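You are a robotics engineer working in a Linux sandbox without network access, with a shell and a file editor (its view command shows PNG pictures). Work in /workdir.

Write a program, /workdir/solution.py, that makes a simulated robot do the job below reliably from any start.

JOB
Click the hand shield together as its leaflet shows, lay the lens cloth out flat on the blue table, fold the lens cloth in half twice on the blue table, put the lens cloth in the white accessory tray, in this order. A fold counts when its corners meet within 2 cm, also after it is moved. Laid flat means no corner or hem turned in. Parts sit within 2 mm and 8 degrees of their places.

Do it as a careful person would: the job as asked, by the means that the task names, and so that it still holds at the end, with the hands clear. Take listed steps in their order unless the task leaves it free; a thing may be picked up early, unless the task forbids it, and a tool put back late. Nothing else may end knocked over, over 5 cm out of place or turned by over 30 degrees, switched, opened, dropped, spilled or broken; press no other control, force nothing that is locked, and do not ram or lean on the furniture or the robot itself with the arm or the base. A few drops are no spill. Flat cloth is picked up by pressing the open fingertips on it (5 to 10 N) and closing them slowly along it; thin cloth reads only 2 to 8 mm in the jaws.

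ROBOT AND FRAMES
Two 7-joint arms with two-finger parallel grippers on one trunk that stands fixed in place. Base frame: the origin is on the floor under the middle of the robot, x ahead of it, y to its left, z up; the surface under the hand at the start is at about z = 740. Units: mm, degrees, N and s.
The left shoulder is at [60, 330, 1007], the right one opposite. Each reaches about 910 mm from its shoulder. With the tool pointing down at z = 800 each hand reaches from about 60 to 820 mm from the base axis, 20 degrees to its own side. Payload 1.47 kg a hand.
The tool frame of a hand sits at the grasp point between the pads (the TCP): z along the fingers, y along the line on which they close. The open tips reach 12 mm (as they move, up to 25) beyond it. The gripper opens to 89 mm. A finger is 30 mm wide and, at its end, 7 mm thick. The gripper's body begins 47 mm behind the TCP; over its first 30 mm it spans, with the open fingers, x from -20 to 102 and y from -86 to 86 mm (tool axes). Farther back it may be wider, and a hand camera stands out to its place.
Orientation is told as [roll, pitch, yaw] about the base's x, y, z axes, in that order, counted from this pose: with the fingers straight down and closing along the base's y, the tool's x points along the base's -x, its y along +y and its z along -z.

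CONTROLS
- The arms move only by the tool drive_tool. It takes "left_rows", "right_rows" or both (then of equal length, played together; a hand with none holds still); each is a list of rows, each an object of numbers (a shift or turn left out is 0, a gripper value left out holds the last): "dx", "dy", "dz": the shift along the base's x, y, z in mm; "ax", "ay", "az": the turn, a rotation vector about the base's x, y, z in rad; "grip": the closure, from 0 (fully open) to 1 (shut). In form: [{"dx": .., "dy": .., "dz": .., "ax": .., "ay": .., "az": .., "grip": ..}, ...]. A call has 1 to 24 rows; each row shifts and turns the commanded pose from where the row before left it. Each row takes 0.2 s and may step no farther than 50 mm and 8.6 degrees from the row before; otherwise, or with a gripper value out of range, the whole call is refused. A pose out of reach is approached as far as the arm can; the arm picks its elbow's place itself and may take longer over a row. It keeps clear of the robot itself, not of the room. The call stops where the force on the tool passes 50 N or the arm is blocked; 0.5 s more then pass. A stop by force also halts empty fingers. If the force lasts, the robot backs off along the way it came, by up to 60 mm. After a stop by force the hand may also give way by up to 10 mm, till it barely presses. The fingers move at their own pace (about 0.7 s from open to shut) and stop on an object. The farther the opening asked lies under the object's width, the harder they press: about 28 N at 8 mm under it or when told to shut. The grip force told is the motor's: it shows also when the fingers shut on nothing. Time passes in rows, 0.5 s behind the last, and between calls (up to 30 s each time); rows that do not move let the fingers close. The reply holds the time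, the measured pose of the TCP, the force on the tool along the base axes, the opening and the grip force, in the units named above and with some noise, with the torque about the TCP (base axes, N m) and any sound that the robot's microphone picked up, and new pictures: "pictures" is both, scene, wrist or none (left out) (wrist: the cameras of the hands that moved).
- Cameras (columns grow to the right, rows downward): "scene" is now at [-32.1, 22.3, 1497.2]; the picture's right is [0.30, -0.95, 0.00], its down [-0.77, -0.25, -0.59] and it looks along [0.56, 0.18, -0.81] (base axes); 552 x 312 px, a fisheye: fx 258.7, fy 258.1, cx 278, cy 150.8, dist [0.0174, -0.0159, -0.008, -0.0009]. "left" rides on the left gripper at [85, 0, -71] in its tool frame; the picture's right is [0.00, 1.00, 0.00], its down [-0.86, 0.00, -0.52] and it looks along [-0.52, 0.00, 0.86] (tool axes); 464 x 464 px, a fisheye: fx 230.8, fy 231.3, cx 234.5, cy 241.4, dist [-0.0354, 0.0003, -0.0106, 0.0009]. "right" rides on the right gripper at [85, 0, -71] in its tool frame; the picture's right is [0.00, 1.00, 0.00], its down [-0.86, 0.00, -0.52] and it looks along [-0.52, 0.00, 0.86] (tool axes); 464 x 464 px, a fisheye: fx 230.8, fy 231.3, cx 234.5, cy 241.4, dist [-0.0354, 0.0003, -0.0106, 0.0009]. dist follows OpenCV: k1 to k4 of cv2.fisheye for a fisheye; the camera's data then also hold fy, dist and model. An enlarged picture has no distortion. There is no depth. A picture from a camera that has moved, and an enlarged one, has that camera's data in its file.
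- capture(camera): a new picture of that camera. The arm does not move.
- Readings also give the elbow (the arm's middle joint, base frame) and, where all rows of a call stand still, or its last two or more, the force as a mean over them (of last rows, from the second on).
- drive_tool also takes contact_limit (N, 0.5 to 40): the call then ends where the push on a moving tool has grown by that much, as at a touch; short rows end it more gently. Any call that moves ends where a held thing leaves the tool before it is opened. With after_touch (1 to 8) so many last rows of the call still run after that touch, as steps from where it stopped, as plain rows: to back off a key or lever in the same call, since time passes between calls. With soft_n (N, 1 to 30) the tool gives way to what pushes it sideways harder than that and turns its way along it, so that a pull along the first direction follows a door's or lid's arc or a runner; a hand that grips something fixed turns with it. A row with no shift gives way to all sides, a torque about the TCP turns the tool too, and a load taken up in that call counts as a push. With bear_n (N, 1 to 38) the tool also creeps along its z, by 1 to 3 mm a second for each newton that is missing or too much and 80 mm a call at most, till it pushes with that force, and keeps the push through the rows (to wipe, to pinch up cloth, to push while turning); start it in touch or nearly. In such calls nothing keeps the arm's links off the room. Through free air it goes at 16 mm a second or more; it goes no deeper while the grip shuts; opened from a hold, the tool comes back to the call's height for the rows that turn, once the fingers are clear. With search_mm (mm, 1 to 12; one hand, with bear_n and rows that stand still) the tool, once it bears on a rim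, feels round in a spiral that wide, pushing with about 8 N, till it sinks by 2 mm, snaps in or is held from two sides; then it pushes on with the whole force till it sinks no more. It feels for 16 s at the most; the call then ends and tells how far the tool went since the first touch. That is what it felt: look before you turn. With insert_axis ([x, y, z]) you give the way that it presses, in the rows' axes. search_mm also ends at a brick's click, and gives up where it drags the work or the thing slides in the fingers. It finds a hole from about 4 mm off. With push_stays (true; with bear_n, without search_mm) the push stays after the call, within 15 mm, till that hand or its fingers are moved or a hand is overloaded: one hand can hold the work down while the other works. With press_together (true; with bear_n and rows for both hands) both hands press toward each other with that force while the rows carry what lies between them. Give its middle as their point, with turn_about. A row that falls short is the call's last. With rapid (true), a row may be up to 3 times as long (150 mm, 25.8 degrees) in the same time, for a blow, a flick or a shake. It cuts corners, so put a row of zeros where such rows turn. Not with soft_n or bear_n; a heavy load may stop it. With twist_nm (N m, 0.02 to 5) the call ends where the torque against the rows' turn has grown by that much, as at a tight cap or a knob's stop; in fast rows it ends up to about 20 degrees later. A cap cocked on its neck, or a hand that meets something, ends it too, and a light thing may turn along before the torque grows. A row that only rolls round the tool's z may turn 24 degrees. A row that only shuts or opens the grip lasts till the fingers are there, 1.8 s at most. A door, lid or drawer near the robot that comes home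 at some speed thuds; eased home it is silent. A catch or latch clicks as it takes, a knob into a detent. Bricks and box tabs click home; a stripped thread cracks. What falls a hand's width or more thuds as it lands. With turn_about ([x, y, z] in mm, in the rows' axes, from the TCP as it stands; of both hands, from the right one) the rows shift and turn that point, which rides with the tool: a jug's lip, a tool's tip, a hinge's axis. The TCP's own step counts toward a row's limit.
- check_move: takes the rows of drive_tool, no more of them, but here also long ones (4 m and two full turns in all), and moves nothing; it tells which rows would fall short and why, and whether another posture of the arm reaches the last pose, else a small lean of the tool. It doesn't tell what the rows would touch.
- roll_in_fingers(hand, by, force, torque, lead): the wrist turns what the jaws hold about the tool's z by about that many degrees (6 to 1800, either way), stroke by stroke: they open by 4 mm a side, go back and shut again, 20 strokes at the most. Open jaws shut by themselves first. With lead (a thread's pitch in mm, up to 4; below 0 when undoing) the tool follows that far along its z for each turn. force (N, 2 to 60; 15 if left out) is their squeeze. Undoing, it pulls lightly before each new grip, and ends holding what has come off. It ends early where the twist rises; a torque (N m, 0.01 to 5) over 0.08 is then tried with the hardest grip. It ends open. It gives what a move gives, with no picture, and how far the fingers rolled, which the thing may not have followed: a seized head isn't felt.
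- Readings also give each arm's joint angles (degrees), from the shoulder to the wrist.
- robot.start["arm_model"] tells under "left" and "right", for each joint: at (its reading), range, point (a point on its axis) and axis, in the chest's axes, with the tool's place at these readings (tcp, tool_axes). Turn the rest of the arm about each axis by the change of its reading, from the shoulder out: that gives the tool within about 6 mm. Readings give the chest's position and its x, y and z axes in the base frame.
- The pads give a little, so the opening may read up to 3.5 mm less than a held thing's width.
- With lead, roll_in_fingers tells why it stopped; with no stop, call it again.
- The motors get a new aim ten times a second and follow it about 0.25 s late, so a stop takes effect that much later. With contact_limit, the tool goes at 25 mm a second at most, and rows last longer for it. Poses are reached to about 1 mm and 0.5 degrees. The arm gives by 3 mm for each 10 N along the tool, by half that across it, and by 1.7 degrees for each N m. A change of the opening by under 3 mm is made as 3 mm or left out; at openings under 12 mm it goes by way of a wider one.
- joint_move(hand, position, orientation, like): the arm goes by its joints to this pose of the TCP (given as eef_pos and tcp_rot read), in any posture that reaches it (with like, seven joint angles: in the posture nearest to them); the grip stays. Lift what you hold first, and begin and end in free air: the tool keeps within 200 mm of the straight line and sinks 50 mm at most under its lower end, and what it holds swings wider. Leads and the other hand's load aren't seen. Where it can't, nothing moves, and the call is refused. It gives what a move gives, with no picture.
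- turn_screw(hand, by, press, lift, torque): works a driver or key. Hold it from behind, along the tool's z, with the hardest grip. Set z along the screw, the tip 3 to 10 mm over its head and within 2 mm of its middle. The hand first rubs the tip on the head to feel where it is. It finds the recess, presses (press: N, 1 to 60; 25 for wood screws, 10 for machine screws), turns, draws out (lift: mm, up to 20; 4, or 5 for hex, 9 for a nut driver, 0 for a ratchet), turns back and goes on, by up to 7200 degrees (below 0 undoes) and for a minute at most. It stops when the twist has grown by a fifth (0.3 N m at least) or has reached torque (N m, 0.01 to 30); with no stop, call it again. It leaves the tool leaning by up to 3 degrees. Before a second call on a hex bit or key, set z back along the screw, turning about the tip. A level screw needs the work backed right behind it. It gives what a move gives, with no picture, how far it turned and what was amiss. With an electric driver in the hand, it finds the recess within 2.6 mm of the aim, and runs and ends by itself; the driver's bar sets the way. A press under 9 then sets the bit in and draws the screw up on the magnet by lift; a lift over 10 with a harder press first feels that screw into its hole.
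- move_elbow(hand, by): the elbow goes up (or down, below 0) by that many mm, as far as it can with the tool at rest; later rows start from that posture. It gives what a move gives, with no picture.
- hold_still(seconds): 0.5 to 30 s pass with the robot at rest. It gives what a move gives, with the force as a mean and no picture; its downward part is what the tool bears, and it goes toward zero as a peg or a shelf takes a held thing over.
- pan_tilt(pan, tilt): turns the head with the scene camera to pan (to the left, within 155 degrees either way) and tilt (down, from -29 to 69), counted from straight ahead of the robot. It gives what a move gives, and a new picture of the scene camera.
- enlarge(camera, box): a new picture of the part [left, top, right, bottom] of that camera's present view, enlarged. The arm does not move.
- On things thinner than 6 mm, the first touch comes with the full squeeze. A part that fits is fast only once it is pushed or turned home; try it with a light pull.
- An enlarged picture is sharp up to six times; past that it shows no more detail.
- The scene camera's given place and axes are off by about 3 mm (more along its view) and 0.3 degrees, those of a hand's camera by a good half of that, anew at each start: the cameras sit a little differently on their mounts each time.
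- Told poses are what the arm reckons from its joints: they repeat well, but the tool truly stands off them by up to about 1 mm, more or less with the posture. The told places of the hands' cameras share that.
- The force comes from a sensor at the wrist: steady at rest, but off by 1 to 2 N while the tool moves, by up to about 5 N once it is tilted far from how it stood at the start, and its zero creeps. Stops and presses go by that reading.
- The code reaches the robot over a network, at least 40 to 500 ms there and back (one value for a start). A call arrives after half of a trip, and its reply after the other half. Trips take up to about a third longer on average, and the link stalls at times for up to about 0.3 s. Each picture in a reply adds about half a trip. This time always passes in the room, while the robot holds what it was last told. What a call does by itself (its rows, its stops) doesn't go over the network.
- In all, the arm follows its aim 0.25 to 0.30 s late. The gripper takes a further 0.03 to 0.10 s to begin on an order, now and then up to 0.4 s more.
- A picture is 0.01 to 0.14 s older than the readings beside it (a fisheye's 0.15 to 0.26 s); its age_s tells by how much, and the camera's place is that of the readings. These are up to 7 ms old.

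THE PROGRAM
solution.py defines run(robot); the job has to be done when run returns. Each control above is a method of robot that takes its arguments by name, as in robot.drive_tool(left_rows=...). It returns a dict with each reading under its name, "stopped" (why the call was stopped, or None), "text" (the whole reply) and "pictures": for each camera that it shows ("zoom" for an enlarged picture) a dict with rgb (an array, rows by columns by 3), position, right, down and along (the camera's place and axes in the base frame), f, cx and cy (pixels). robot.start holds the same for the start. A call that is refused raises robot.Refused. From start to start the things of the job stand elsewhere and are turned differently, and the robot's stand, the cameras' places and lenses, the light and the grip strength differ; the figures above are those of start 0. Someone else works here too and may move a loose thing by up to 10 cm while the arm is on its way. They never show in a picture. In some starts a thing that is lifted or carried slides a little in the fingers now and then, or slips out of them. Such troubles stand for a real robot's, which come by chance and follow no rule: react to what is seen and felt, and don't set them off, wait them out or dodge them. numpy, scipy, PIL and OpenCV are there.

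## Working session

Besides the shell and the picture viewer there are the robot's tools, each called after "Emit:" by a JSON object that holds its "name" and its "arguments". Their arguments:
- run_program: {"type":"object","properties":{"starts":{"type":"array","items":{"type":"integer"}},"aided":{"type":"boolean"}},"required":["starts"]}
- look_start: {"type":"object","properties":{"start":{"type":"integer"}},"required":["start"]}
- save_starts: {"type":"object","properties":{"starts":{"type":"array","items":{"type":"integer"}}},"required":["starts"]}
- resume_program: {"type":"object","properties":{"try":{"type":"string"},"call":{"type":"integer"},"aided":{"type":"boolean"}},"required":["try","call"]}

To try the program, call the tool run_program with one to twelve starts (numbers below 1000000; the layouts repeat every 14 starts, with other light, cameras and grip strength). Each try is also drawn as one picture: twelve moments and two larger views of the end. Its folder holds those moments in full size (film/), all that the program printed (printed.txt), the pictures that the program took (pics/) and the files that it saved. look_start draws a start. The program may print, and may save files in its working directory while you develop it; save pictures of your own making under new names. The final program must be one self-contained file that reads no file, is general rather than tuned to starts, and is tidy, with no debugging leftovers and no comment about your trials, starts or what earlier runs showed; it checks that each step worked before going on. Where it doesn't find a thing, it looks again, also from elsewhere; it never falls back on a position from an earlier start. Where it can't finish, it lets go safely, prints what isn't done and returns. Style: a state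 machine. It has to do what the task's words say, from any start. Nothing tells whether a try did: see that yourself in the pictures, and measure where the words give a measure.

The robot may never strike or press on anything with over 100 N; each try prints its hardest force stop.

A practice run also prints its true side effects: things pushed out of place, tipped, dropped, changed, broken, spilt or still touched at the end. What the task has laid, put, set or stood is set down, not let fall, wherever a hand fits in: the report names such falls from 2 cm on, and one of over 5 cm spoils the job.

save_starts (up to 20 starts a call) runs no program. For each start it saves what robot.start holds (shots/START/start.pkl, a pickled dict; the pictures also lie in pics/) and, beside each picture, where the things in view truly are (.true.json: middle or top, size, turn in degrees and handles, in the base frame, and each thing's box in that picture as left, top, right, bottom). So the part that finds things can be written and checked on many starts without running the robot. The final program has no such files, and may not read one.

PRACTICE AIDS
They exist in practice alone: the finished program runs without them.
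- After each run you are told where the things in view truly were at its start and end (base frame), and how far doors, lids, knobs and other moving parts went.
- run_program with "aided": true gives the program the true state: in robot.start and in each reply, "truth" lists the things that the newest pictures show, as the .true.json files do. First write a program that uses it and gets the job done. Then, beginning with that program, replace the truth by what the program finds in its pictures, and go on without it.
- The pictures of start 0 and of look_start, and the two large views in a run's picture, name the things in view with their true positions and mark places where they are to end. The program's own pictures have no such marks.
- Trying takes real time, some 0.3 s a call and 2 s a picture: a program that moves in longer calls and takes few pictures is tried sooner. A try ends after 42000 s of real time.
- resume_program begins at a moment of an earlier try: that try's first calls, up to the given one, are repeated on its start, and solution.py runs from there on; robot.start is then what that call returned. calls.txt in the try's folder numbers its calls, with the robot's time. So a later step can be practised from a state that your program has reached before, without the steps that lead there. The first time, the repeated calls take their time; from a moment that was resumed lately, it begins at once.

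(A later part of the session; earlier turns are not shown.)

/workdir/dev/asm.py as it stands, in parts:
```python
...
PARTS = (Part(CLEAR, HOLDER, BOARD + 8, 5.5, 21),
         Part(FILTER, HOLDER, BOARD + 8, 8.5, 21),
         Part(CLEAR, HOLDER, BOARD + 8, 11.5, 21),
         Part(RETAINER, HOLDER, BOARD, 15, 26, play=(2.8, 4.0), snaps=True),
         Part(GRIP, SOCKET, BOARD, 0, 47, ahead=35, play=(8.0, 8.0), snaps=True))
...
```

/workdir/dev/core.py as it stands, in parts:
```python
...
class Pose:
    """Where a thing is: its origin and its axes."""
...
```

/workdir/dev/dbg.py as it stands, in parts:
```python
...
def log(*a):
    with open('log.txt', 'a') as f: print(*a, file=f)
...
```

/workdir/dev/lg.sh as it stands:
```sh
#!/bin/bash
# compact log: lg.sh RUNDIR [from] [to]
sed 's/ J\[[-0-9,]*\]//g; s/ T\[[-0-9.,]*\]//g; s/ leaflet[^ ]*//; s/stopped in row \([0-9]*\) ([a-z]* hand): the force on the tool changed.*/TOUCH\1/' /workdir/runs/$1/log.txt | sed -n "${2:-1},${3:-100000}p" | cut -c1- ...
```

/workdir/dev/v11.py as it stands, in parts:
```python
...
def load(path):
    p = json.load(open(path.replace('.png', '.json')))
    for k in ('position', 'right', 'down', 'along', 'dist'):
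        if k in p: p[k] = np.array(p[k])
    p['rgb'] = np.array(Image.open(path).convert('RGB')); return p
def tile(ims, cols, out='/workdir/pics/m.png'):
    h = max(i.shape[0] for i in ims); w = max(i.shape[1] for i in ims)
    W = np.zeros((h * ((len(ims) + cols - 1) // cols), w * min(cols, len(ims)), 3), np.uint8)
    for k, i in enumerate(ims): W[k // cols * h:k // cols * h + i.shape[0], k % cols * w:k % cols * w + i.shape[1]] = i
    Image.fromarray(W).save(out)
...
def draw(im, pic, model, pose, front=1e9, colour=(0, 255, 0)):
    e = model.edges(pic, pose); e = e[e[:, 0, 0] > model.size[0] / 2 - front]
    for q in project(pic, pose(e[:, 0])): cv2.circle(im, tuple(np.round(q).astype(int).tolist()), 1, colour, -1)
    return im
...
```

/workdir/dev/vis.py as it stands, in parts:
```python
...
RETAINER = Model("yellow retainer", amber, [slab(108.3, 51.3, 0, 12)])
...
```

```bash
cd /workdir; sed 's/ J\[[-0-9,]*\]//g; s/ r \[3[23][0-9.]*,-4[78][^w]*w88.8.0..//; s/ leaflet[^ ]*//' runs/028_start44/log.txt | awk '/locate yellow/{p=1} p' | cut -c1-200 | head -75
```

```text
    locate yellow retainer [382.7 -56.2 756. ] yaw 46.2 tilt 0.0 share 1.00
    locate yellow retainer [473.5 332.7 787.3] yaw 26.6 tilt 49.1 share 0.36
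    locate yellow retainer [381.6 -16.9 756. ] yaw 136.7 tilt 0.0 share 0.41
    locate yellow retainer [475.3 357.9 827.6] yaw 111.0 tilt 7.2 share 0.69
t90.0 l [440.9,5.3,845.4] [0.2,0.1,46.3] F[-0.1,-0.6,0.2] T[0.08,-0.03,0.0] w63.2/0.0  
  pic 015_find cover[600,208,760]y-90t0 green[601,208,763]y-90t0 cover[600,208,766]y-90t0 glass[383,-55,756]y46t0 shield[384,205,771]y0t0 shield[554,208,766]y-90t0
    locate yellow retainer [383.3 -56.1 756. ] yaw 46.2 tilt 0.0 share 1.00
== PICK_PART
t91.6 l [382.0,-55.8,823.2] [0.2,0.1,46.0] F[-0.1,-0.4,0.4] T[0.06,-0.02,0.0] w73.3/0.1 r [330.1,-479.4,1019.9] [0.0,0.1,179.7] F[0.0,-0.1,0.0] T[0.01,0.01,0.01] w88.7/0.1  
t94.2 l [382.6,-55.7,776.4] [0.2,0.1,46.0] F[-0.3,-0.4,0.1] T[0.06,-0.04,0.0] w73.3/0.0 r [330.3,-479.2,1019.9] [0.0,0.1,179.8] F[0.0,-0.1,0.0] T[0.0,0.01,0.01] w88.7/0.1  
t95.7 l [382.5,-55.7,776.7] [0.2,0.1,46.0] F[-0.3,-0.4,0.6] T[0.06,-0.04,0.0] w51.2/28.7  
== LINE_UP
t96.7 l [382.6,-55.6,824.5] [0.2,0.1,46.0] F[-0.4,-0.8,-0.2] T[0.12,-0.07,0.0] w51.2/28.6  
t99.3 l [599.0,207.5,823.9] [0.0,0.2,89.8] F[-0.4,-0.7,0.1] T[0.11,-0.06,0.01] w51.2/27.3  
  pic 016_size_up cover[600,208,760]y-90t0 green[601,208,763]y-90t0 cover[600,208,766]y-90t0 glass[599,208,803]y90t0 shield[384,205,771]y0t0 shield[554,208,766]y-90t0
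    fit yellow retainer [599.  207.3 796.1] yaw -90.2 moved [ 0.14 -0.   -1.77] [ 0. -3.  0.] share 0.75
t100.5 l [599.9,205.6,815.9] [0.3,-2.9,89.7] F[0.0,-0.7,0.0] T[0.1,-0.01,-0.02] w51.2/27.9  
t101.5 l [599.4,206.3,804.2] [0.4,-2.8,89.7] F[-0.2,-0.5,-0.3] T[0.08,-0.04,0.01] w51.2/27.9  
t102.5 l [599.7,206.3,804.7] [0.4,-2.8,89.7] F[-0.1,-0.5,-0.2] T[0.08,-0.03,0.01] w51.2/28.0  
  pic 017_line_up cover[600,208,760]y-90t0 green[601,208,763]y-90t0 cover[600,208,766]y-90t0 glass[600,208,784]y90t3 shield[384,205,771]y0t0 shield[554,208,766]y-90t0
    fit window holder [600.1 207.7 753. ] yaw -90.2 moved [-0.72 -0.29  0.  ] [0. 0. 0.] share 0.83
    fit yellow retainer [599.5 207.7 777. ] yaw -90.3 moved [-0.14  0.    0.  ] [0. 0. 0.] share 0.90
t104.7 l [600.4,205.9,797.8] [0.2,-2.4,89.7] F[-0.5,-0.2,4.6] T[-0.07,-0.01,0.0] w51.2/27.9  
t106.0 l [599.1,206.6,804.4] [0.4,-2.8,89.7] F[0.1,-0.7,-0.1] T[0.1,0.01,0.0] w51.2/28.0  
t107.2 l [599.9,206.7,804.2] [-0.1,-3.0,89.7] F[0.0,-0.7,-0.1] T[0.1,0.0,0.0] w51.2/28.0  
t109.2 l [601.7,206.1,800.0] [-0.7,-2.2,89.7] F[-2.0,0.6,8.2] T[-0.3,-0.15,-0.07] w51.2/27.6 r [330.1,-479.2,1020.0] [0.0,0.1,179.8] F[0.0,0.1,-0.3] T[-0.02,0.01,0.01] w88.7/0.1  
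t110.4 l [600.3,206.4,804.3] [-0.1,-3.0,89.7] F[0.1,-0.7,-0.4] T[0.11,0.01,0.0] w51.2/28.1 r [330.3,-479.2,1019.9] [0.0,0.1,179.8] F[0.0,0.0,-0.2] T[-0.01,0.0,0.0] w88.7/0.1  
t111.6 l [599.9,207.5,804.1] [-0.1,-3.0,89.7] F[0.0,-0.8,-0.2] T[0.12,0.0,0.0] w51.2/27.5  
t113.6 l [601.2,207.0,800.1] [-0.7,-2.2,89.7] F[-1.9,0.7,8.0] T[-0.31,-0.14,-0.06] w51.2/27.8 r [330.1,-479.2,1020.0] [0.0,0.1,179.8] F[-0.1,0.1,-0.3] T[-0.03,0.01,0.0] w88.7/0.0  
t114.9 l [599.5,207.3,804.3] [-0.1,-3.0,89.7] F[0.0,-0.6,-0.2] T[0.1,0.0,0.0] w51.2/28.0 r [330.3,-479.2,1019.9] [0.0,0.1,179.8] F[-0.1,0.1,-0.3] T[-0.03,0.0,0.0] w88.7/0.2  
t116.1 l [600.2,208.8,804.3] [-0.1,-3.0,89.7] F[0.1,-0.6,-0.2] T[0.1,0.01,0.0] w51.2/28.0  
t117.3 l [599.0,208.4,804.1] [-0.1,-3.0,90.2] F[0.2,-0.8,-0.1] T[0.12,0.02,0.01] w51.2/27.7  
t118.5  
t119.7 l [600.3,208.7,803.8] [0.4,-2.8,89.7] F[-0.1,-0.8,-0.2] T[0.12,-0.01,0.01] w50.8/28.4  
t121.8 l [601.9,208.1,799.7] [-0.3,-2.0,89.7] F[-1.1,-0.3,7.7] T[-0.3,-0.16,-0.04] w50.8/28.5 r [330.1,-479.2,1020.0] [0.0,0.1,179.8] F[0.0,0.2,-0.2] T[-0.04,0.01,0.01] w88.7/0.2  
t123.0 l [600.1,209.0,803.9] [0.4,-2.8,89.7] F[-0.1,-0.7,0.1] T[0.1,-0.02,0.0] w50.8/28.1 r [330.3,-479.2,1019.9] [0.0,0.1,179.8] F[0.1,0.2,-0.3] T[-0.05,0.02,0.01] w88.7/0.1  
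t124.2 l [599.3,208.7,804.0] [-0.1,-3.0,90.2] F[0.1,-0.4,-0.3] T[0.07,0.01,0.0] w50.8/27.8  
t125.4 l [599.0,208.8,804.8] [-0.1,-3.0,89.7] F[0.0,-0.6,-0.3] T[0.1,0.0,-0.01] w50.8/27.8  
t126.6 l [599.8,209.9,803.9] [-0.1,-3.0,89.7] F[0.0,-0.8,-0.3] T[0.12,-0.01,0.0] w50.8/28.0  
t127.8 l [598.7,209.5,804.6] [-0.1,-3.0,89.7] F[-0.2,-0.4,-0.2] T[0.07,-0.04,0.0] w50.8/28.1  
t129.9 l [599.1,208.9,796.5] [0.0,-3.0,89.7] F[0.7,-0.8,2.3] T[-0.02,0.03,0.03] w50.8/28.3  
t131.1 l [599.0,208.8,804.3] [-0.1,-3.0,89.7] F[0.2,-0.3,-0.2] T[0.06,0.02,0.0] w50.8/28.4  
!! the yellow retainer does not go in
t132.0 l [599.1,209.5,825.7] [-0.1,-3.0,89.7] F[0.0,-0.4,0.1] T[0.06,-0.01,0.0] w50.8/28.1  
t134.7 l [382.2,-56.6,825.6] [0.2,-3.1,46.7] F[0.4,-0.5,0.1] T[0.08,0.07,0.0] w50.8/27.8  
t135.5 l [382.1,-56.9,793.8] [0.1,-3.2,46.7] F[0.5,-0.6,0.3] T[0.1,0.08,0.01] w50.8/27.6  
t137.2 l [382.4,-56.9,777.2] [0.2,-3.1,46.7] F[0.3,-0.3,1.2] T[0.11,0.03,-0.01] w50.8/27.5 stopped in row 5 (left hand): the force on the tool changed by as much 
t138.6 l [381.8,-56.2,842.6] [0.2,-3.1,46.7] F[0.2,-0.5,0.0] T[0.08,0.04,0.0] w62.7/0.0  
t139.8 l [382.0,-56.7,842.8] [0.2,-3.1,46.7] F[0.2,-0.7,0.2] T[0.11,0.02,0.0] w62.7/0.1 r [329.7,-480.7,1019.8] [0.0,0.1,179.8] F[-0.1,0.5,-0.2] T[-0.09,-0.01,0.01] w88.7/0.0  
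== SURVEY
t144.2 l [396.3,189.8,1028.0] [0.0,7.9,179.9] F[0.6,-0.7,0.3] T[0.11,0.09,0.01] w70.0/0.1 r [329.8,-480.4,1019.9] [0.0,0.1,179.8] F[0.3,0.1,-0.2] T[-0.02,0.05,0.01] w88.7/0.1  
  pic 018_survey cover[600,208,760]y-90t0 green[600,208,763]y-90t0 cover[600,208,766]y-90t0 glass[384,-55,756]y47t0 shield[384,205,771]y0t0 shield[553,208,766]y-90t0
    locate window holder [599.  206.9 762.2] yaw 89.6 tilt 0.0 share 0.98
    locate window holder [572.1 236.1 762.2] yaw -0.9 tilt 0.0 share 0.39
    locate window holder [571.7 178.3 762.2] yaw -179.9 tilt 0.0 share 0.41
t148.0 l [599.3,294.0,860.7] [0.3,0.0,89.4] F[-0.2,-0.4,0.2] T[0.07,-0.05,0.0] w70.0/0.0  
  pic 019_measure_mount cover[600,208,760]y-90t0 green[600,208,763]y-90t0 cover[600,208,766]y-90t0 glass[384,-55,756]y47t0 shield[384,205,771]y0t0 shield[553,208,766]y-90t0
    fit window holder [599.4 207.  753. ] yaw -90.2 moved [-0.01  0.32  0.  ] [0.  0.  0.2] share 1.00
    fit yellow retainer [595.7 207.6 768. ] yaw -90.1 moved [-0.62 -3.63  0.  ] [0.  0.  0.1] share 0.31
== FIND_PART
    locate yellow retainer [383.3 -57.  756. ] yaw 46.8 tilt 0.0 share 1.00
    locate yellow retainer [381.2 -17.8 756. ] yaw 137.8 tilt 0.0 share 0.43
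    locate yellow retainer [476.5 359.2 755.2] yaw 55.2 tilt 57.4 share 0.39
    locate yellow retainer [467.2 372.1 824.8] yaw 111.0 tilt 7.3 share 0.59
t151.3 l [441.2,6.6,845.6] [0.1,0.0,46.6] F[-0.1,-0.7,0.4] T[0.11,-0.02,0.0] w70.0/0.0  
  pic 020_find cover[600,208,760]y-90t0 green[600,208,763]y-90t0 cover[600,208,766]y-90t0 glass[384,-55,756]y47t0 shield[384,205,771]y0t0 shield[553,208,766]y-90t0
    locate yellow retainer [383.6 -55.4 756. ] yaw 47.0 tilt 0.0 share 0.99
== PICK_PART
t153.0 l [383.3,-53.5,823.4] [0.1,0.0,46.6] F[-0.1,-0.5,0.5] T[0.08,-0.03,0.0] w72.8/0.1 r [329.9,-480.2,1020.0] [0.0,0.1,179.8] F[-0.1,0.2,-0.3] T[-0.04,0.0,0.01] w88.7/0.0  
t155.6 l [383.7,-54.3,776.7] [0.2,0.0,46.6] F[0.0,-0.7,0.4] T[0.11,-0.01,0.01] w72.8/0.1  
t157.0 l [383.7,-54.4,777.1] [0.1,0.0,46.6] F[-0.2,-0.5,0.6] T[0.1,-0.01,0.0] w50.8/28.2  
== LINE_UP
t158.1 l [382.7,-54.1,824.8] [0.2,0.0,46.6] F[-0.2,-0.5,0.2] T[0.09,-0.02,0.0] w50.8/28.0  
t160.7 l [599.5,208.8,824.7] [0.2,0.0,89.8] F[0.0,-0.7,0.3] T[0.11,-0.01,0.0] w50.8/27.8 r [330.0,-480.0,1020.1] [0.0,0.1,179.8] F[0.0,0.0,-0.1] T[-0.02,0.0,0.01] w88.7/0.1  
  pic 021_size_up cover[600,208,760]y-90t0 green[600,208,763]y-90t0 cover[600,208,766]y-90t0 glass[599,208,804]y90t1 shield[384,205,771]y0t0 shield[553,208,766]y-90t0
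```

```bash
cd /workdir; for s in 42 52 46 49 44 53; do echo "=== $s"; dev/lg.sh 028_start$s | grep -E "fit yellow|!!" | cut -c1-150; done
```

```text
=== 42
    fit yellow retainer [599.4 207.7 799.1] yaw -90.4 moved [-0.04 -0.23  0.82] [-0.   1.1  0. ] share 0.77
    fit yellow retainer [599.7 207.  776.8] yaw -90.4 moved [0.03 0.   0.  ] [0. 0. 0.] share 1.00
!! the yellow retainer does not go in
    fit yellow retainer [601.8 206.6 768. ] yaw -90.7 moved [-0.57  3.33  0.  ] [ 0.   0.  -0.1] share 0.30
    fit yellow retainer [598.3 207.6 798.4] yaw -90.2 moved [-1.05  0.06 -0.36] [ 0.   0.8 -0. ] share 0.83
    fit yellow retainer [598.5 206.6 777.4] yaw -90.3 moved [-0.07  0.    0.  ] [0. 0. 0.] share 1.00
!! the yellow retainer does not go in
    fit yellow retainer [594.1 207.4 768. ] yaw -90.5 moved [-1.03 -3.82  0.  ] [0. 0. 0.] share 0.30
    fit yellow retainer [597.7 207.8 798.6] yaw -90.7 moved [-0.65 -0.14  0.81] [-0.   1.2  0. ] share 0.79
    fit yellow retainer [598.2 206.5 776.4] yaw -90.7 moved [-0.04  0.    0.  ] [0. 0. 0.] share 1.00
!! the yellow retainer jams
    fit yellow retainer [594.  207.8 768. ] yaw -90.5 moved [-1.44 -3.93  0.  ] [0. 0. 0.] share 0.31
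    fit yellow retainer [597.7 207.9 797.5] yaw -90.5 moved [-0.52  0.23 -0.69] [0.  2.2 0. ] share 0.77
    fit yellow retainer [597.4 207.7 777.4] yaw -90.5 moved [-0.03  0.    0.  ] [0. 0. 0.] share 0.79
!! the yellow retainer does not go in
    fit yellow retainer [601.8 203.5 768. ] yaw -91.2 moved [-0.08  3.79  0.  ] [ 0.   0.  -0.1] share 0.30
    fit yellow retainer [597.8 205.1 798.7] yaw -91.0 moved [-0.72 -0.03  0.05] [-0.   0.3  0. ] share 0.87
    fit yellow retainer [597.5 203.6 777.3] yaw -91.0 moved [-0.04  0.    0.  ] [0. 0. 0.] share 0.98
!! the yellow retainer does not go in
=== 52
    fit yellow retainer [600.5 208.  796. ] yaw -90.0 moved [ 1.11  0.05 -1.84] [ 0.  -2.5  0. ] share 0.76
    fit yellow retainer [600.  207.8 776.6] yaw -90.0 moved [-0.04  0.   -0.  ] [0. 0. 0.] share 0.88
!! the yellow retainer does not go in
    fit yellow retainer [597.6 210.5 768. ] yaw -90.2 moved [-0.5  -3.74  0.  ] [ 0.  0. -0.] share 0.31
    fit yellow retainer [602.4 210.4 795.6] yaw -90.3 moved [-0.03  0.41 -2.23] [ 0.  -3.1 -0. ] share 0.68
!! the part has slid in the fingers
    fit yellow retainer [597.8 210.6 768. ] yaw -90.1 moved [-0.75 -3.54  0.  ] [0.  0.  0.1] share 0.31
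    fit yellow retainer [603.4 209.9 796.8] yaw -90.2 moved [ 1.77  0.12 -1.95] [-0.  -2.9  0. ] share 0.71
    fit yellow retainer [603.8 211.6 777. ] yaw -90.1 moved [-0.33 -0.    0.  ] [0. 0. 0.] share 0.83
!! the yellow retainer does not go in
    fit yellow retainer [596.2 212.8 768. ] yaw -90.0 moved [ 0.22 -3.99  0.  ] [ 0.  0. -0.] share 0.31
    fit yellow retainer [600.9 213.2 795.9] yaw -90.1 moved [-0.84  0.16 -2.83] [-0.  -2.7  0. ] share 0.71
    fit yellow retainer [600.3 212.  777.5] yaw -90.0 moved [-0.32  0.    0.  ] [0. 0. 0.] share 0.62
!! the yellow retainer does not go in
    fit yellow retainer [603.5 216.1 768. ] yaw -89.4 moved [0.3  4.11 0.  ] [0.  0.  0.3] share 0.30
    fit yellow retainer [599.6 216.6 795.7] yaw -89.6 moved [-0.42  0.48 -2.36] [-0.  -2.8 -0. ] share 0.64
    fit yellow retainer [599.5 216.1 777.1] yaw -89.6 moved [-0.09  0.    0.  ] [0. 0. 0.] share 0.60
!! the yellow retainer does not go in
=== 46
!! stopped in row 7 (right hand): the held thing left the tool; the commanded pose is now the measured one
!! the window holder is not in sight
    fit yellow retainer [646.2  58.8 768. ] yaw 89.4 moved [2.11 4.28 0.  ] [ 0.   0.  -0.2] share 0.31
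    fit yellow retainer [650.9  57.1 796.9] yaw 89.5 moved [ 0.82 -0.28 -0.95] [-0.  -3.1  0. ] share 0.73
!! the part has slid in the fingers
!! the window holder is not in sight
    fit yellow retainer [646.3  56.9 768. ] yaw 89.4 moved [0.11 4.19 0.  ] [ 0.   0.  -0.2] share 0.30
    fit yellow retainer [650.3  57.6 796.6] yaw 89.4 moved [ 0.55 -0.15 -2.25] [-0.  -3.2  0. ] share 0.73
!! the part has slid in the fingers
=== 49
!! the clear cover glass does not go in
    fit yellow retainer [647.6   6.2 799. ] yaw 89.5 moved [-0.71  0.06  0.86] [0.  0.3 0. ] share 0.84
!! stopped in row 1 (right hand): the held thing left the tool; the commanded pose is now the measured one
    fit yellow retainer [644.5   6.2 768. ] yaw 89.8 moved [-0.57  3.8   0.  ] [0.  0.  0.2] share 0.41
    fit yellow retainer [647.7   6.7 796.8] yaw 89.6 moved [ 0.5  -0.04 -0.68] [-0.  -0.5 -0. ] share 0.82
    fit yellow retainer [647.7   6.2 776.2] yaw 89.6 moved [-0.13  0.    0.  ] [0. 0. 0.] share 0.65
!! the yellow retainer does not go in
    fit yellow retainer [654.4   6.4 768. ] yaw 91.1 moved [ 1.68 -4.39  0.  ] [0.  0.  1.7] share 0.53
!! the right hand does not reach [605. 178. 845.]
    fit yellow retainer [654.2   6.5 768. ] yaw 91.0 moved [ 2.04 -4.29  0.  ] [0.  0.  1.7] share 0.50
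!! the right hand does not reach [596. 173. 845.]
=== 44
    fit yellow retainer [599.  207.3 796.1] yaw -90.2 moved [ 0.14 -0.   -1.77] [ 0. -3.  0.] share 0.75
    fit yellow retainer [599.5 207.7 777. ] yaw -90.3 moved [-0.14  0.    0.  ] [0. 0. 0.] share 0.90
!! the yellow retainer does not go in
    fit yellow retainer [595.7 207.6 768. ] yaw -90.1 moved [-0.62 -3.63  0.  ] [0.  0.  0.1] share 0.31
    fit yellow retainer [599.5 207.5 796.5] yaw -90.2 moved [ 1.27  0.08 -2.2 ] [-0.  -2.7 -0. ] share 0.77
    fit yellow retainer [599.3 208.4 777.5] yaw -90.6 moved [-0.12  0.    0.  ] [0. 0. 0.] share 0.92
!! the yellow retainer does not go in
    fit yellow retainer [594.9 209.1 768. ] yaw -90.1 moved [-0.31 -3.8   0.  ] [0.  0.  0.2] share 0.30
    fit yellow retainer [599.3 207.4 797.5] yaw -90.2 moved [-0.22  0.14 -1.35] [-0.  -3.1  0. ] share 0.70
!! the part has slid in the fingers
    fit yellow retainer [594.5 209.  768. ] yaw -90.1 moved [ 0.06 -3.94  0.  ] [0.  0.  0.1] share 0.31
    fit yellow retainer [598.  209.1 797.2] yaw -90.1 moved [ 0.26  0.11 -2.24] [ 0.  -2.9  0. ] share 0.76
    fit yellow retainer [597.6 208.4 777.8] yaw -90.1 moved [ 0.19 -0.    0.  ] [0. 0. 0.] share 0.85
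!! the yellow retainer does not go in
    fit yellow retainer [601.7 211.9 768. ] yaw -90.4 moved [-1.21  3.95  0.  ] [0.  0.  0.1] share 0.30
    fit yellow retainer [599.2 209.8 797. ] yaw -90.5 moved [ 1.79 -0.09 -2.17] [ 0.  -3.2 -0. ] share 0.77
!! the part has slid in the fingers
=== 53
!! the part has slid in the fingers
!! the clear cover glass does not go in
    fit yellow retainer [650.9   7.1 796. ] yaw 90.0 moved [ 0.51 -0.1  -2.42] [ 0.  -3.5  0. ] share 0.68
!! the part has slid in the fingers
    fit yellow retainer [654.2  13.7 768. ] yaw 89.8 moved [ 6.15 -4.22  0.  ] [ 0.   0.  -0.1] share 0.44
    fit yellow retainer [650.6   6.6 797.5] yaw 90.2 moved [-0.07 -0.3  -0.67] [-0. -0.  0.] share 0.84
    fit yellow retainer [650.7   6.5 776.9] yaw 90.2 moved [-0.22 -0.   -0.  ] [0. 0. 0.] share 0.98
!! the yellow retainer does not go in
    fit yellow retainer [651.8   7.7 768. ] yaw 90.0 moved [ 0.86 -3.81  0.  ] [0.  0.  0.2] share 0.30
    fit yellow retainer [649.    6.9 795.7] yaw 89.8 moved [ 0.12 -0.02 -2.1 ] [ 0.  -3.3  0. ] share 0.69
!! the part has slid in the fingers
```

```bash
cd /workdir/dev; cat > v17.py <<'E'
from v11 import *
ims=[]
for s,tags in ((44,('015_find','016_size_up','017_line_up')),(42,None),(49,None)):
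    run='/workdir/runs/028_start%d'%s
    if tags is None:
        l=open(run+'/log.txt').read().split('locate yellow',1)[1]
        tags=[x.split()[0] for x in l.split('  pic ')[1:4]]
    for tag in tags:
        pic,P,R,w,T=pickle.load(open(run+'/p_'+tag+'.pkl','rb'))
        im=pic['rgb'].copy()
        if 'find' in tag: im=cv2.resize(im[20:250,120:350],None,fx=2,fy=2,interpolation=cv2.INTER_CUBIC)
        elif 'size' in tag: draw(im,pic,RETAINER,Pose(P,R)@PARTS[3].hold)
        print(im.shape); cv2.putText(im,'%d %s'%(s,tag),(5,15),0,0.5,(255,255,255)); ims.append(im)
tile(ims,3)
E
python v17.py
```

```text
(460, 460, 3)
(464, 464, 3)
(464, 464, 3)
(460, 460, 3)
(464, 464, 3)
(464, 464, 3)
(460, 460, 3)
(464, 464, 3)
(464, 464, 3)
```

View /workdir/pics/m.png

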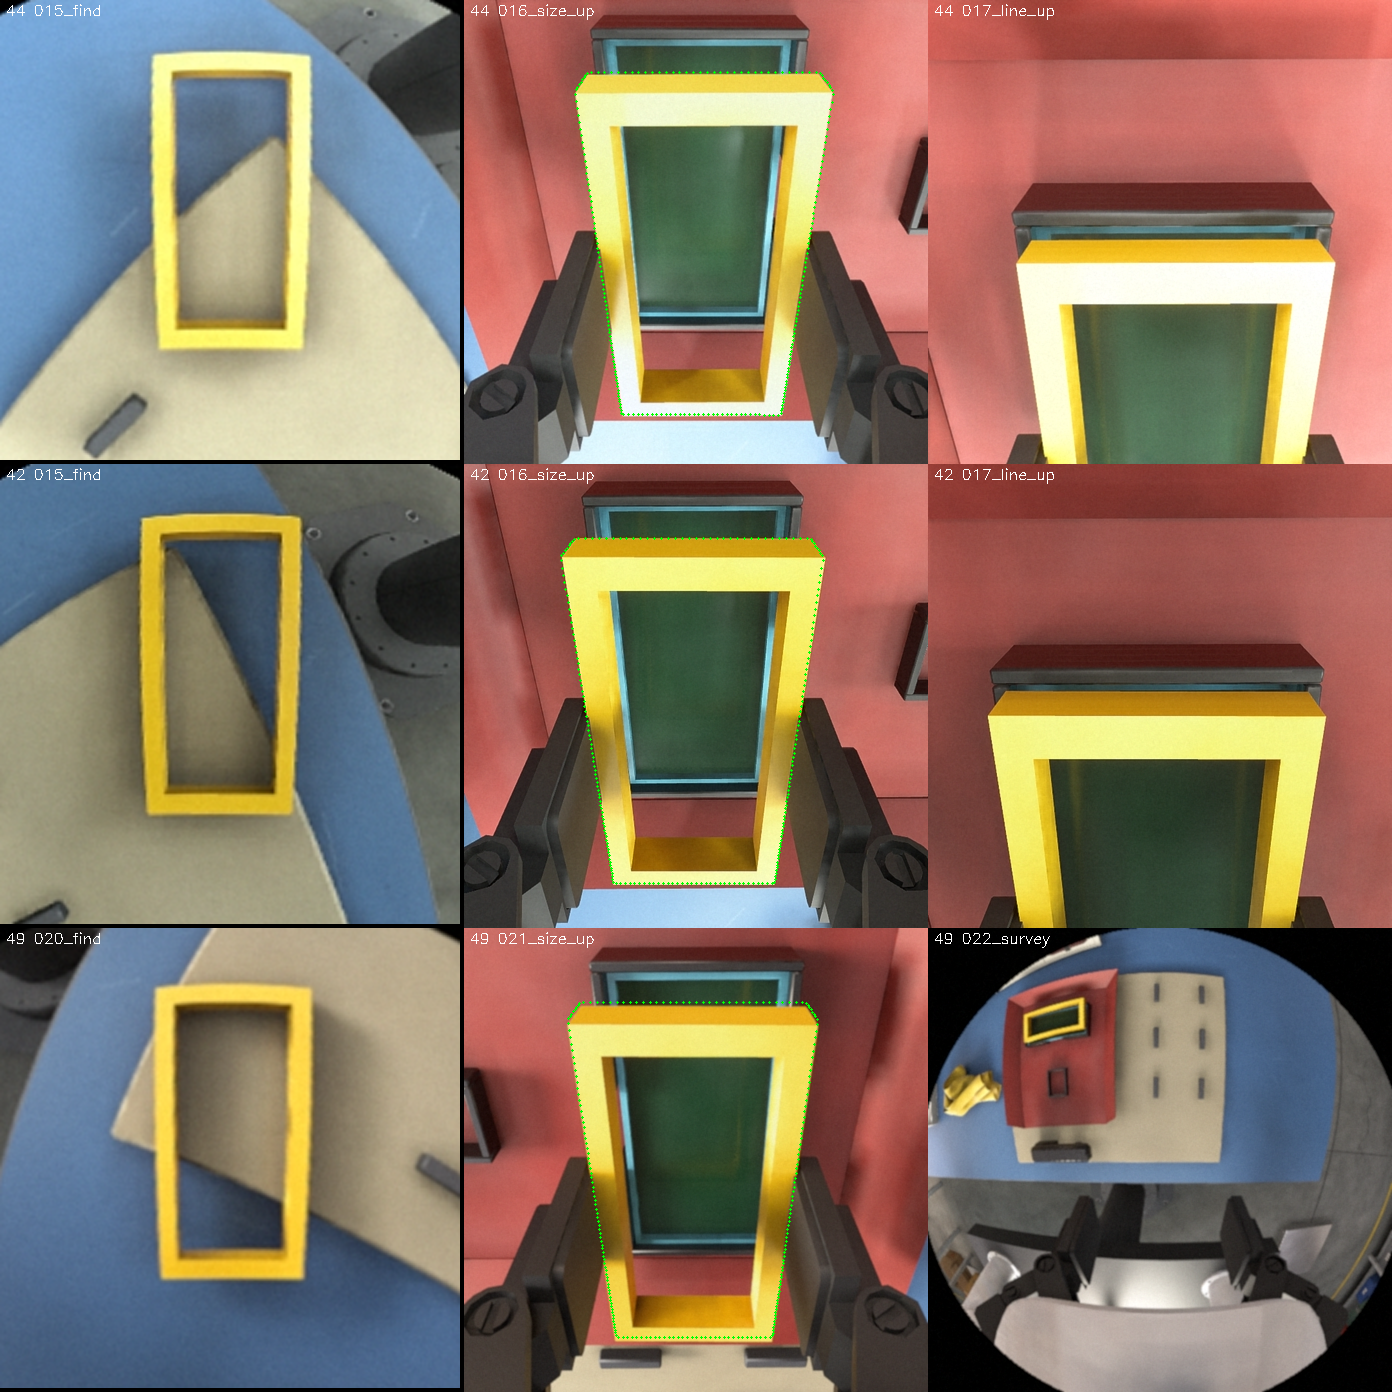

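```bash
cd /workdir; sed 's/ J\[[-0-9,]*\]//g; s/ r \[3[23][0-9.]*,-4[78][^w]*w88...0..//; s/ leaflet[^ ]*//; s/ cover[^ ]*//g; s/ green[^ ]*//' runs/028_start42/log.txt | awk '/fit yellow/{p=1} p' | awk '/_line_up/{q=1} /!!/{print; q=0} q' | cut -c1-160 | head -120
```

```text
  pic 017_line_up glass[600,207,782]y90t1 shield[346,214,762]y180t104 shield[553,208,766]y-90t0
    fit window holder [599.4 207.9 753. ] yaw -90.3 moved [-0.43 -0.49  0.  ] [0. 0. 0.] share 0.81
    fit yellow retainer [599.7 207.  776.8] yaw -90.4 moved [0.03 0.   0.  ] [0. 0. 0.] share 1.00
t121.2 l [599.8,208.2,802.1] [0.1,1.0,89.6] F[0.1,-0.1,0.0] T[0.01,0.01,0.0] w50.7/27.9  
t123.3 l [601.6,207.7,797.9] [-0.6,0.6,89.7] F[-1.6,0.9,8.5] T[-0.12,-0.13,-0.05] w50.7/27.7  
t124.7 l [599.7,207.6,801.5] [0.1,1.0,89.6] F[0.2,-0.1,0.0] T[0.0,0.04,-0.01] w50.7/27.4  
t126.0 l [599.6,208.9,801.5] [0.1,1.0,89.6] F[0.2,-0.1,0.0] T[0.01,0.04,-0.01] w50.7/27.4  
t127.3 l [598.6,208.9,801.7] [0.0,1.5,89.6] F[0.1,0.0,0.0] T[-0.01,0.03,-0.01] w50.7/28.0  
t129.4 l [600.1,208.4,796.1] [-0.1,1.2,89.6] F[-0.4,-0.3,7.1] T[0.17,0.15,0.0] w50.7/28.1  
t130.7 l [598.5,208.7,801.3] [0.0,1.5,89.6] F[0.0,-0.1,0.1] T[0.0,0.0,-0.01] w50.7/28.2  
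t132.0 l [599.6,208.9,802.1] [0.1,1.0,89.6] F[0.2,-0.3,-0.1] T[0.03,0.03,-0.01] w50.7/27.9  
t133.3  
t134.7 l [598.9,207.4,801.0] [0.1,1.0,89.6] F[0.1,0.1,0.0] T[-0.02,0.02,0.0] w50.7/27.8  
t136.0 l [599.0,208.0,801.5] [-0.5,1.4,89.6] F[0.3,0.0,0.0] T[0.0,0.05,0.0] w50.7/27.9  
t138.1 l [600.6,207.6,798.3] [-0.6,1.1,89.8] F[-2.3,0.4,8.8] T[0.45,-0.12,0.14] w50.7/27.9  
t139.4 l [599.7,208.2,801.3] [-0.2,1.3,89.7] F[0.0,-0.1,-0.2] T[0.01,0.0,-0.01] w50.7/28.1  
t140.7 l [598.5,207.1,802.1] [-0.2,1.3,89.7] F[0.1,0.0,0.0] T[0.0,0.03,0.0] w50.7/27.8  
t142.0 l [598.7,207.4,801.2] [-0.2,1.3,89.7] F[0.0,0.0,0.0] T[0.0,0.01,0.0] w50.7/27.8  
t144.2 l [600.9,207.7,798.1] [-0.3,1.1,89.8] F[-2.2,0.7,9.4] T[0.23,0.0,0.09] w50.7/27.7  
t145.5 l [599.1,208.0,801.1] [0.1,1.2,89.8] F[0.0,0.0,-0.1] T[0.0,0.0,-0.01] w50.7/27.7  
t146.8 l [599.1,207.3,802.1] [0.1,1.2,89.8] F[0.2,-0.2,0.0] T[0.02,0.05,-0.01] w50.7/27.5  
t148.2 l [599.4,206.1,802.0] [0.1,1.2,89.8] F[0.2,-0.3,0.1] T[0.03,0.04,-0.01] w50.7/27.8  
t149.5 l [599.0,206.5,801.7] [-0.1,0.9,89.5] F[0.1,-0.1,-0.1] T[0.01,0.02,0.0] w50.7/28.1  
t151.6 l [599.3,206.6,797.0] [0.0,1.6,89.6] F[-2.6,1.4,8.6] T[-0.37,0.26,-0.06] w50.7/27.8  
t152.9 l [598.8,207.1,801.8] [-0.1,0.9,89.5] F[0.2,0.0,-0.4] T[0.0,0.03,0.0] w50.7/27.4  
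!! the yellow retainer does not go in
  pic 022_line_up glass[599,206,783]y90t1 shield[346,214,762]y180t104 shield[552,207,766]y-90t0
    fit window holder [597.9 206.6 753. ] yaw -90.6 moved [-0.51 -0.62  0.  ] [0. 0. 0.] share 0.83
    fit yellow retainer [598.5 206.6 777.4] yaw -90.3 moved [-0.07  0.    0.  ] [0. 0. 0.] share 1.00
t188.8 l [597.2,205.8,802.5] [0.0,0.9,89.7] F[0.1,-0.1,0.1] T[0.02,0.03,0.01] w51.2/27.9  
t190.1 l [598.3,206.0,802.7] [0.0,0.9,89.2] F[0.3,-0.2,0.1] T[0.03,0.05,0.0] w51.2/28.0  
t191.4 l [598.4,205.9,803.5] [0.0,0.9,89.2] F[0.2,-0.2,0.1] T[0.04,0.03,0.0] w51.2/28.2  
t192.7 l [597.4,205.6,802.4] [0.1,0.4,89.7] F[0.1,-0.3,0.0] T[0.04,0.01,0.0] w51.2/27.6  
t194.8 l [598.5,205.5,796.7] [0.1,0.4,89.7] F[-0.2,0.6,6.3] T[0.01,0.22,0.0] w51.2/28.3  
t196.2 l [597.4,205.6,803.1] [0.1,0.4,89.7] F[0.1,-0.1,-0.1] T[0.0,0.02,0.0] w51.2/28.0  
t197.5 l [598.2,205.8,802.8] [0.0,0.9,89.2] F[0.4,0.1,0.1] T[-0.01,0.05,0.0] w50.7/28.1  
t198.8  
t200.9 l [599.8,205.7,798.6] [-0.7,0.6,89.5] F[-2.4,-1.2,8.9] T[0.3,-0.1,0.07] w51.2/27.5  
t202.2 l [598.1,206.2,802.8] [0.0,0.9,89.4] F[0.3,-0.4,-0.1] T[0.06,0.05,0.0] w50.7/27.6  
t203.6 l [598.3,205.2,802.6] [0.0,0.9,89.4] F[0.3,-0.2,-0.3] T[0.03,0.05,-0.01] w50.7/28.2  
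t205.7 l [600.5,204.7,799.1] [-0.3,0.9,89.4] F[-1.8,-0.1,9.7] T[-0.07,0.2,-0.08] w50.7/28.6  
t207.0 l [598.5,205.8,802.0] [0.0,0.9,89.4] F[0.2,-0.6,-0.1] T[0.09,0.04,-0.01] w50.7/27.7  
t209.1 l [600.1,205.4,798.5] [-0.7,0.9,89.5] F[-2.1,1.0,8.8] T[0.01,-0.14,0.0] w50.7/27.7  
t210.4 l [598.2,205.0,802.4] [0.0,0.9,89.4] F[0.3,-0.5,0.2] T[0.08,0.04,0.0] w50.7/28.2  
t211.7 l [598.4,206.8,803.4] [0.0,0.9,89.5] F[0.0,-0.4,0.0] T[0.06,0.0,0.0] w50.7/27.5  
t213.0  
t214.3 l [598.5,205.9,802.0] [0.0,0.4,89.5] F[-0.2,-0.2,0.2] T[0.03,-0.03,0.0] w50.7/27.5  
t215.7 l [597.2,206.5,803.0] [0.0,0.9,89.5] F[0.1,-0.2,-0.1] T[0.02,0.02,0.0] w50.7/27.7  
t217.8 l [598.3,205.8,796.8] [0.1,0.9,89.5] F[0.2,-0.1,4.9] T[0.02,0.24,0.0] w50.7/27.8  
t219.1 l [597.4,206.4,802.6] [0.0,0.9,89.5] F[0.1,-0.2,-0.1] T[0.02,0.02,-0.01] w50.7/27.9  
!! the yellow retainer does not go in
  pic 027_line_up glass[598,206,781]y89t1 shield[346,214,762]y180t104 shield[551,207,766]y-90t0
    fit window holder [597.4 207.2 753. ] yaw -90.5 moved [-0.87 -0.6   0.  ] [0. 0. 0.] share 0.81
    fit yellow retainer [598.2 206.5 776.4] yaw -90.7 moved [-0.04  0.    0.  ] [0. 0. 0.] share 1.00
t254.6 l [597.3,207.4,802.5] [0.3,1.4,89.8] F[0.2,-0.2,0.0] T[0.04,0.04,-0.01] w50.7/27.9  
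t256.7 l [597.9,206.5,796.1] [0.0,0.7,89.8] F[-1.4,0.4,6.0] T[0.28,0.07,0.0] w50.7/28.1  
t258.0 l [597.7,207.4,802.2] [0.2,1.1,89.8] F[0.4,-0.4,-0.1] T[0.06,0.07,-0.01] w50.7/27.5  
t259.4 l [598.0,206.6,801.2] [0.1,1.1,89.3] F[0.3,-0.3,-0.1] T[0.04,0.04,0.0] w50.7/27.6  
t260.7 l [596.8,206.4,801.9] [0.2,1.1,89.3] F[0.1,-0.3,0.0] T[0.05,0.01,0.0] w50.7/28.3  
t262.0 l [596.9,206.2,801.7] [-0.4,1.6,89.8] F[0.2,-0.5,0.2] T[0.08,0.04,0.0] w50.7/28.2  
t263.3 l [598.1,206.2,801.7] [0.2,1.1,89.3] F[0.3,-0.2,-0.2] T[0.03,0.05,0.0] w50.7/28.6  
t265.4 l [599.5,205.5,798.4] [-0.3,0.6,89.5] F[-1.7,1.2,8.7] T[0.17,0.09,0.02] w50.7/27.6  
== SEAT_PART
!! the yellow retainer jams
  pic 032_line_up glass[597,207,783]y89t2 shield[346,214,762]y180t104 shield[551,207,766]y-90t0
    fit window holder [598.1 207.  753. ] yaw -90.5 moved [-0.74  0.18  0.  ] [0. 0. 0.] share 0.83
    fit yellow retainer [597.4 207.7 777.4] yaw -90.5 moved [-0.03  0.    0.  ] [0. 0. 0.] share 0.79
t300.9 l [598.2,207.3,803.2] [-0.2,2.0,89.5] F[0.0,-0.4,-0.2] T[0.06,-0.01,0.0] w51.2/27.8  
t303.0 l [598.9,206.9,799.2] [-0.7,1.6,89.7] F[-1.6,-0.5,8.0] T[0.51,-0.09,0.1] w51.2/28.4  
t304.3 l [597.8,207.0,803.3] [-0.1,2.3,89.6] F[0.2,-0.1,0.0] T[0.02,0.02,-0.01] w51.2/28.2  
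t306.4 l [598.3,207.0,796.5] [-0.2,1.9,89.6] F[-1.7,0.1,5.6] T[0.24,0.07,0.0] w51.2/27.9  
t307.7 l [597.2,207.1,803.0] [-0.1,2.3,89.6] F[0.3,-0.2,0.0] T[0.02,0.04,-0.01] w51.2/28.4  
t309.1 l [598.6,206.6,802.9] [-0.1,2.3,89.6] F[0.3,-0.1,0.0] T[0.02,0.04,-0.01] w51.2/28.2  
t310.4 l [597.4,206.2,802.9] [-0.1,2.3,89.6] F[0.1,-0.3,-0.1] T[0.04,0.02,0.0] w51.2/27.9  
t312.5 l [598.2,206.3,796.8] [-0.2,1.9,89.6] F[-0.1,-0.1,4.8] T[0.25,0.08,-0.01] w51.2/27.9  
t313.8 l [597.8,206.0,803.1] [-0.1,2.0,89.5] F[0.5,-0.3,0.1] T[0.05,0.08,-0.01] w51.2/28.2  
t315.1 l [597.7,204.8,802.9] [-0.1,2.0,89.5] F[0.2,-0.1,-0.1] T[0.01,0.03,-0.01] w51.2/28.4  
t317.2 l [597.8,205.0,796.9] [-0.2,1.7,89.5] F[-1.0,-0.2,4.8] T[0.22,0.06,-0.01] w51.2/28.0  
t318.6 l [597.6,205.1,803.1] [-0.1,2.0,89.5] F[0.3,-0.3,0.1] T[0.04,0.05,-0.01] w51.2/28.1  
t319.9 l [597.6,204.1,803.4] [0.4,2.1,89.5] F[0.2,-0.3,0.0] T[0.04,0.03,0.0] w51.2/27.6  
t322.0 l [598.6,204.4,796.5] [0.2,1.7,89.6] F[-0.6,0.0,5.1] T[0.24,0.06,0.0] w51.2/28.2  
t323.3 l [597.6,204.2,802.8] [0.4,2.1,89.5] F[0.5,-0.1,-0.1] T[0.01,0.07,-0.01] w51.2/28.3  
!! the yellow retainer does not go in
  pic 037_line_up glass[598,203,783]y89t0 shield[346,214,762]y180t104 shield[551,204,766]y-91t0
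    fit window holder [597.1 203.8 753. ] yaw -91.1 moved [-0.31 -0.97  0.  ] [0. 0. 0.] share 0.81
    fit yellow retainer [597.5 203.6 777.3] yaw -91.0 moved [-0.04  0.    0.  ] [0. 0. 0.] share 0.98
t359.1 l [597.5,203.7,803.0] [0.1,0.4,89.0] F[0.4,-0.2,-0.1] T[0.02,0.05,0.0] w50.7/27.4  
t360.5 l [597.7,203.5,802.2] [0.1,0.4,89.0] F[0.2,-0.2,-0.3] T[0.03,0.02,0.0] w50.7/28.2  
t361.8 l [596.6,202.7,803.0] [0.1,0.4,89.0] F[0.4,-0.3,-0.3] T[0.04,0.07,-0.01] w50.7/28.1  
t363.1 l [597.6,203.8,801.8] [-0.4,0.3,89.0] F[0.3,0.0,-0.3] T[0.0,0.04,-0.01] w50.7/27.7  
t365.3 l [597.9,203.3,796.3] [-0.1,0.0,88.7] F[-1.5,0.3,7.2] T[0.15,0.25,0.1] w50.7/28.0  
t366.6 l [597.2,203.3,801.9] [-0.2,0.2,88.5] F[0.1,-0.1,-0.1] T[0.0,0.01,-0.01] w50.7/27.9  
t367.9 l [597.6,202.4,801.9] [-0.3,0.2,89.0] F[0.3,0.0,-0.1] T[-0.01,0.04,0.0] w50.7/27.6  
t370.0 l [599.2,202.1,798.5] [-0.5,0.3,89.0] F[-2.1,-0.3,9.3] T[0.19,0.0,0.07] w50.7/27.4  
t371.3 l [597.3,203.0,802.5] [-0.3,0.2,89.0] F[0.3,-0.3,-0.6] T[0.05,0.06,-0.02] w50.7/27.9  
t372.6 l [597.5,201.9,802.5] [0.2,0.2,89.0] F[0.3,-0.1,-0.3] T[0.01,0.04,-0.01] w50.7/28.6  
t374.8 l [598.4,201.4,796.0] [0.1,0.0,88.9] F[-2.0,-0.1,6.5] T[0.18,0.08,-0.04] w50.7/27.6  
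t376.1 l [597.4,201.6,801.9] [0.2,0.2,89.0] F[0.3,0.1,-0.3] T[-0.02,0.05,-0.01] w50.7/28.3  
t377.4 l [597.8,201.7,802.9] [0.2,0.2,89.0] F[0.2,0.0,-0.3] T[-0.01,0.03,0.0] w50.7/27.8  
t378.8 l [597.3,201.6,802.4] [-0.3,0.2,89.0] F[0.5,-0.1,-0.3] T[0.01,0.06,-0.01] w50.7/27.3  
t380.1 l [597.5,200.7,802.3] [0.3,0.2,89.0] F[0.2,-0.1,-0.1] T[0.0,0.03,-0.01] w50.7/28.6  
t381.4  
t383.5 l [597.8,200.6,796.1] [-0.1,0.0,89.0] F[-0.2,0.2,5.8] T[0.11,0.24,-0.02] w50.7/27.6  
t384.8 l [596.8,201.0,801.9] [-0.2,0.2,89.0] F[-0.1,-0.2,-0.3] T[0.02,-0.01,-0.01] w50.7/27.5  
t386.1 l [597.9,201.2,802.1] [-0.2,0.2,89.0] F[0.3,-0.3,-0.2] T[0.05,0.05,-0.01] w50.7/28.2  
t387.4 l [597.6,200.5,802.6] [0.0,0.4,88.7] F[0.2,-0.6,0.0] T[0.08,0.03,-0.01] w50.7/27.7  
t389.5 l [598.9,200.0,798.6] [-0.4,0.2,88.8] F[-1.8,1.3,8.6] T[-0.08,0.19,-0.07] w50.7/28.0  
t390.9 l [598.0,201.0,802.5] [0.0,0.4,88.7] F[0.4,-0.1,-0.2] T[0.01,0.07,0.0] w50.7/27.7  
!! the yellow retainer does not go in
```

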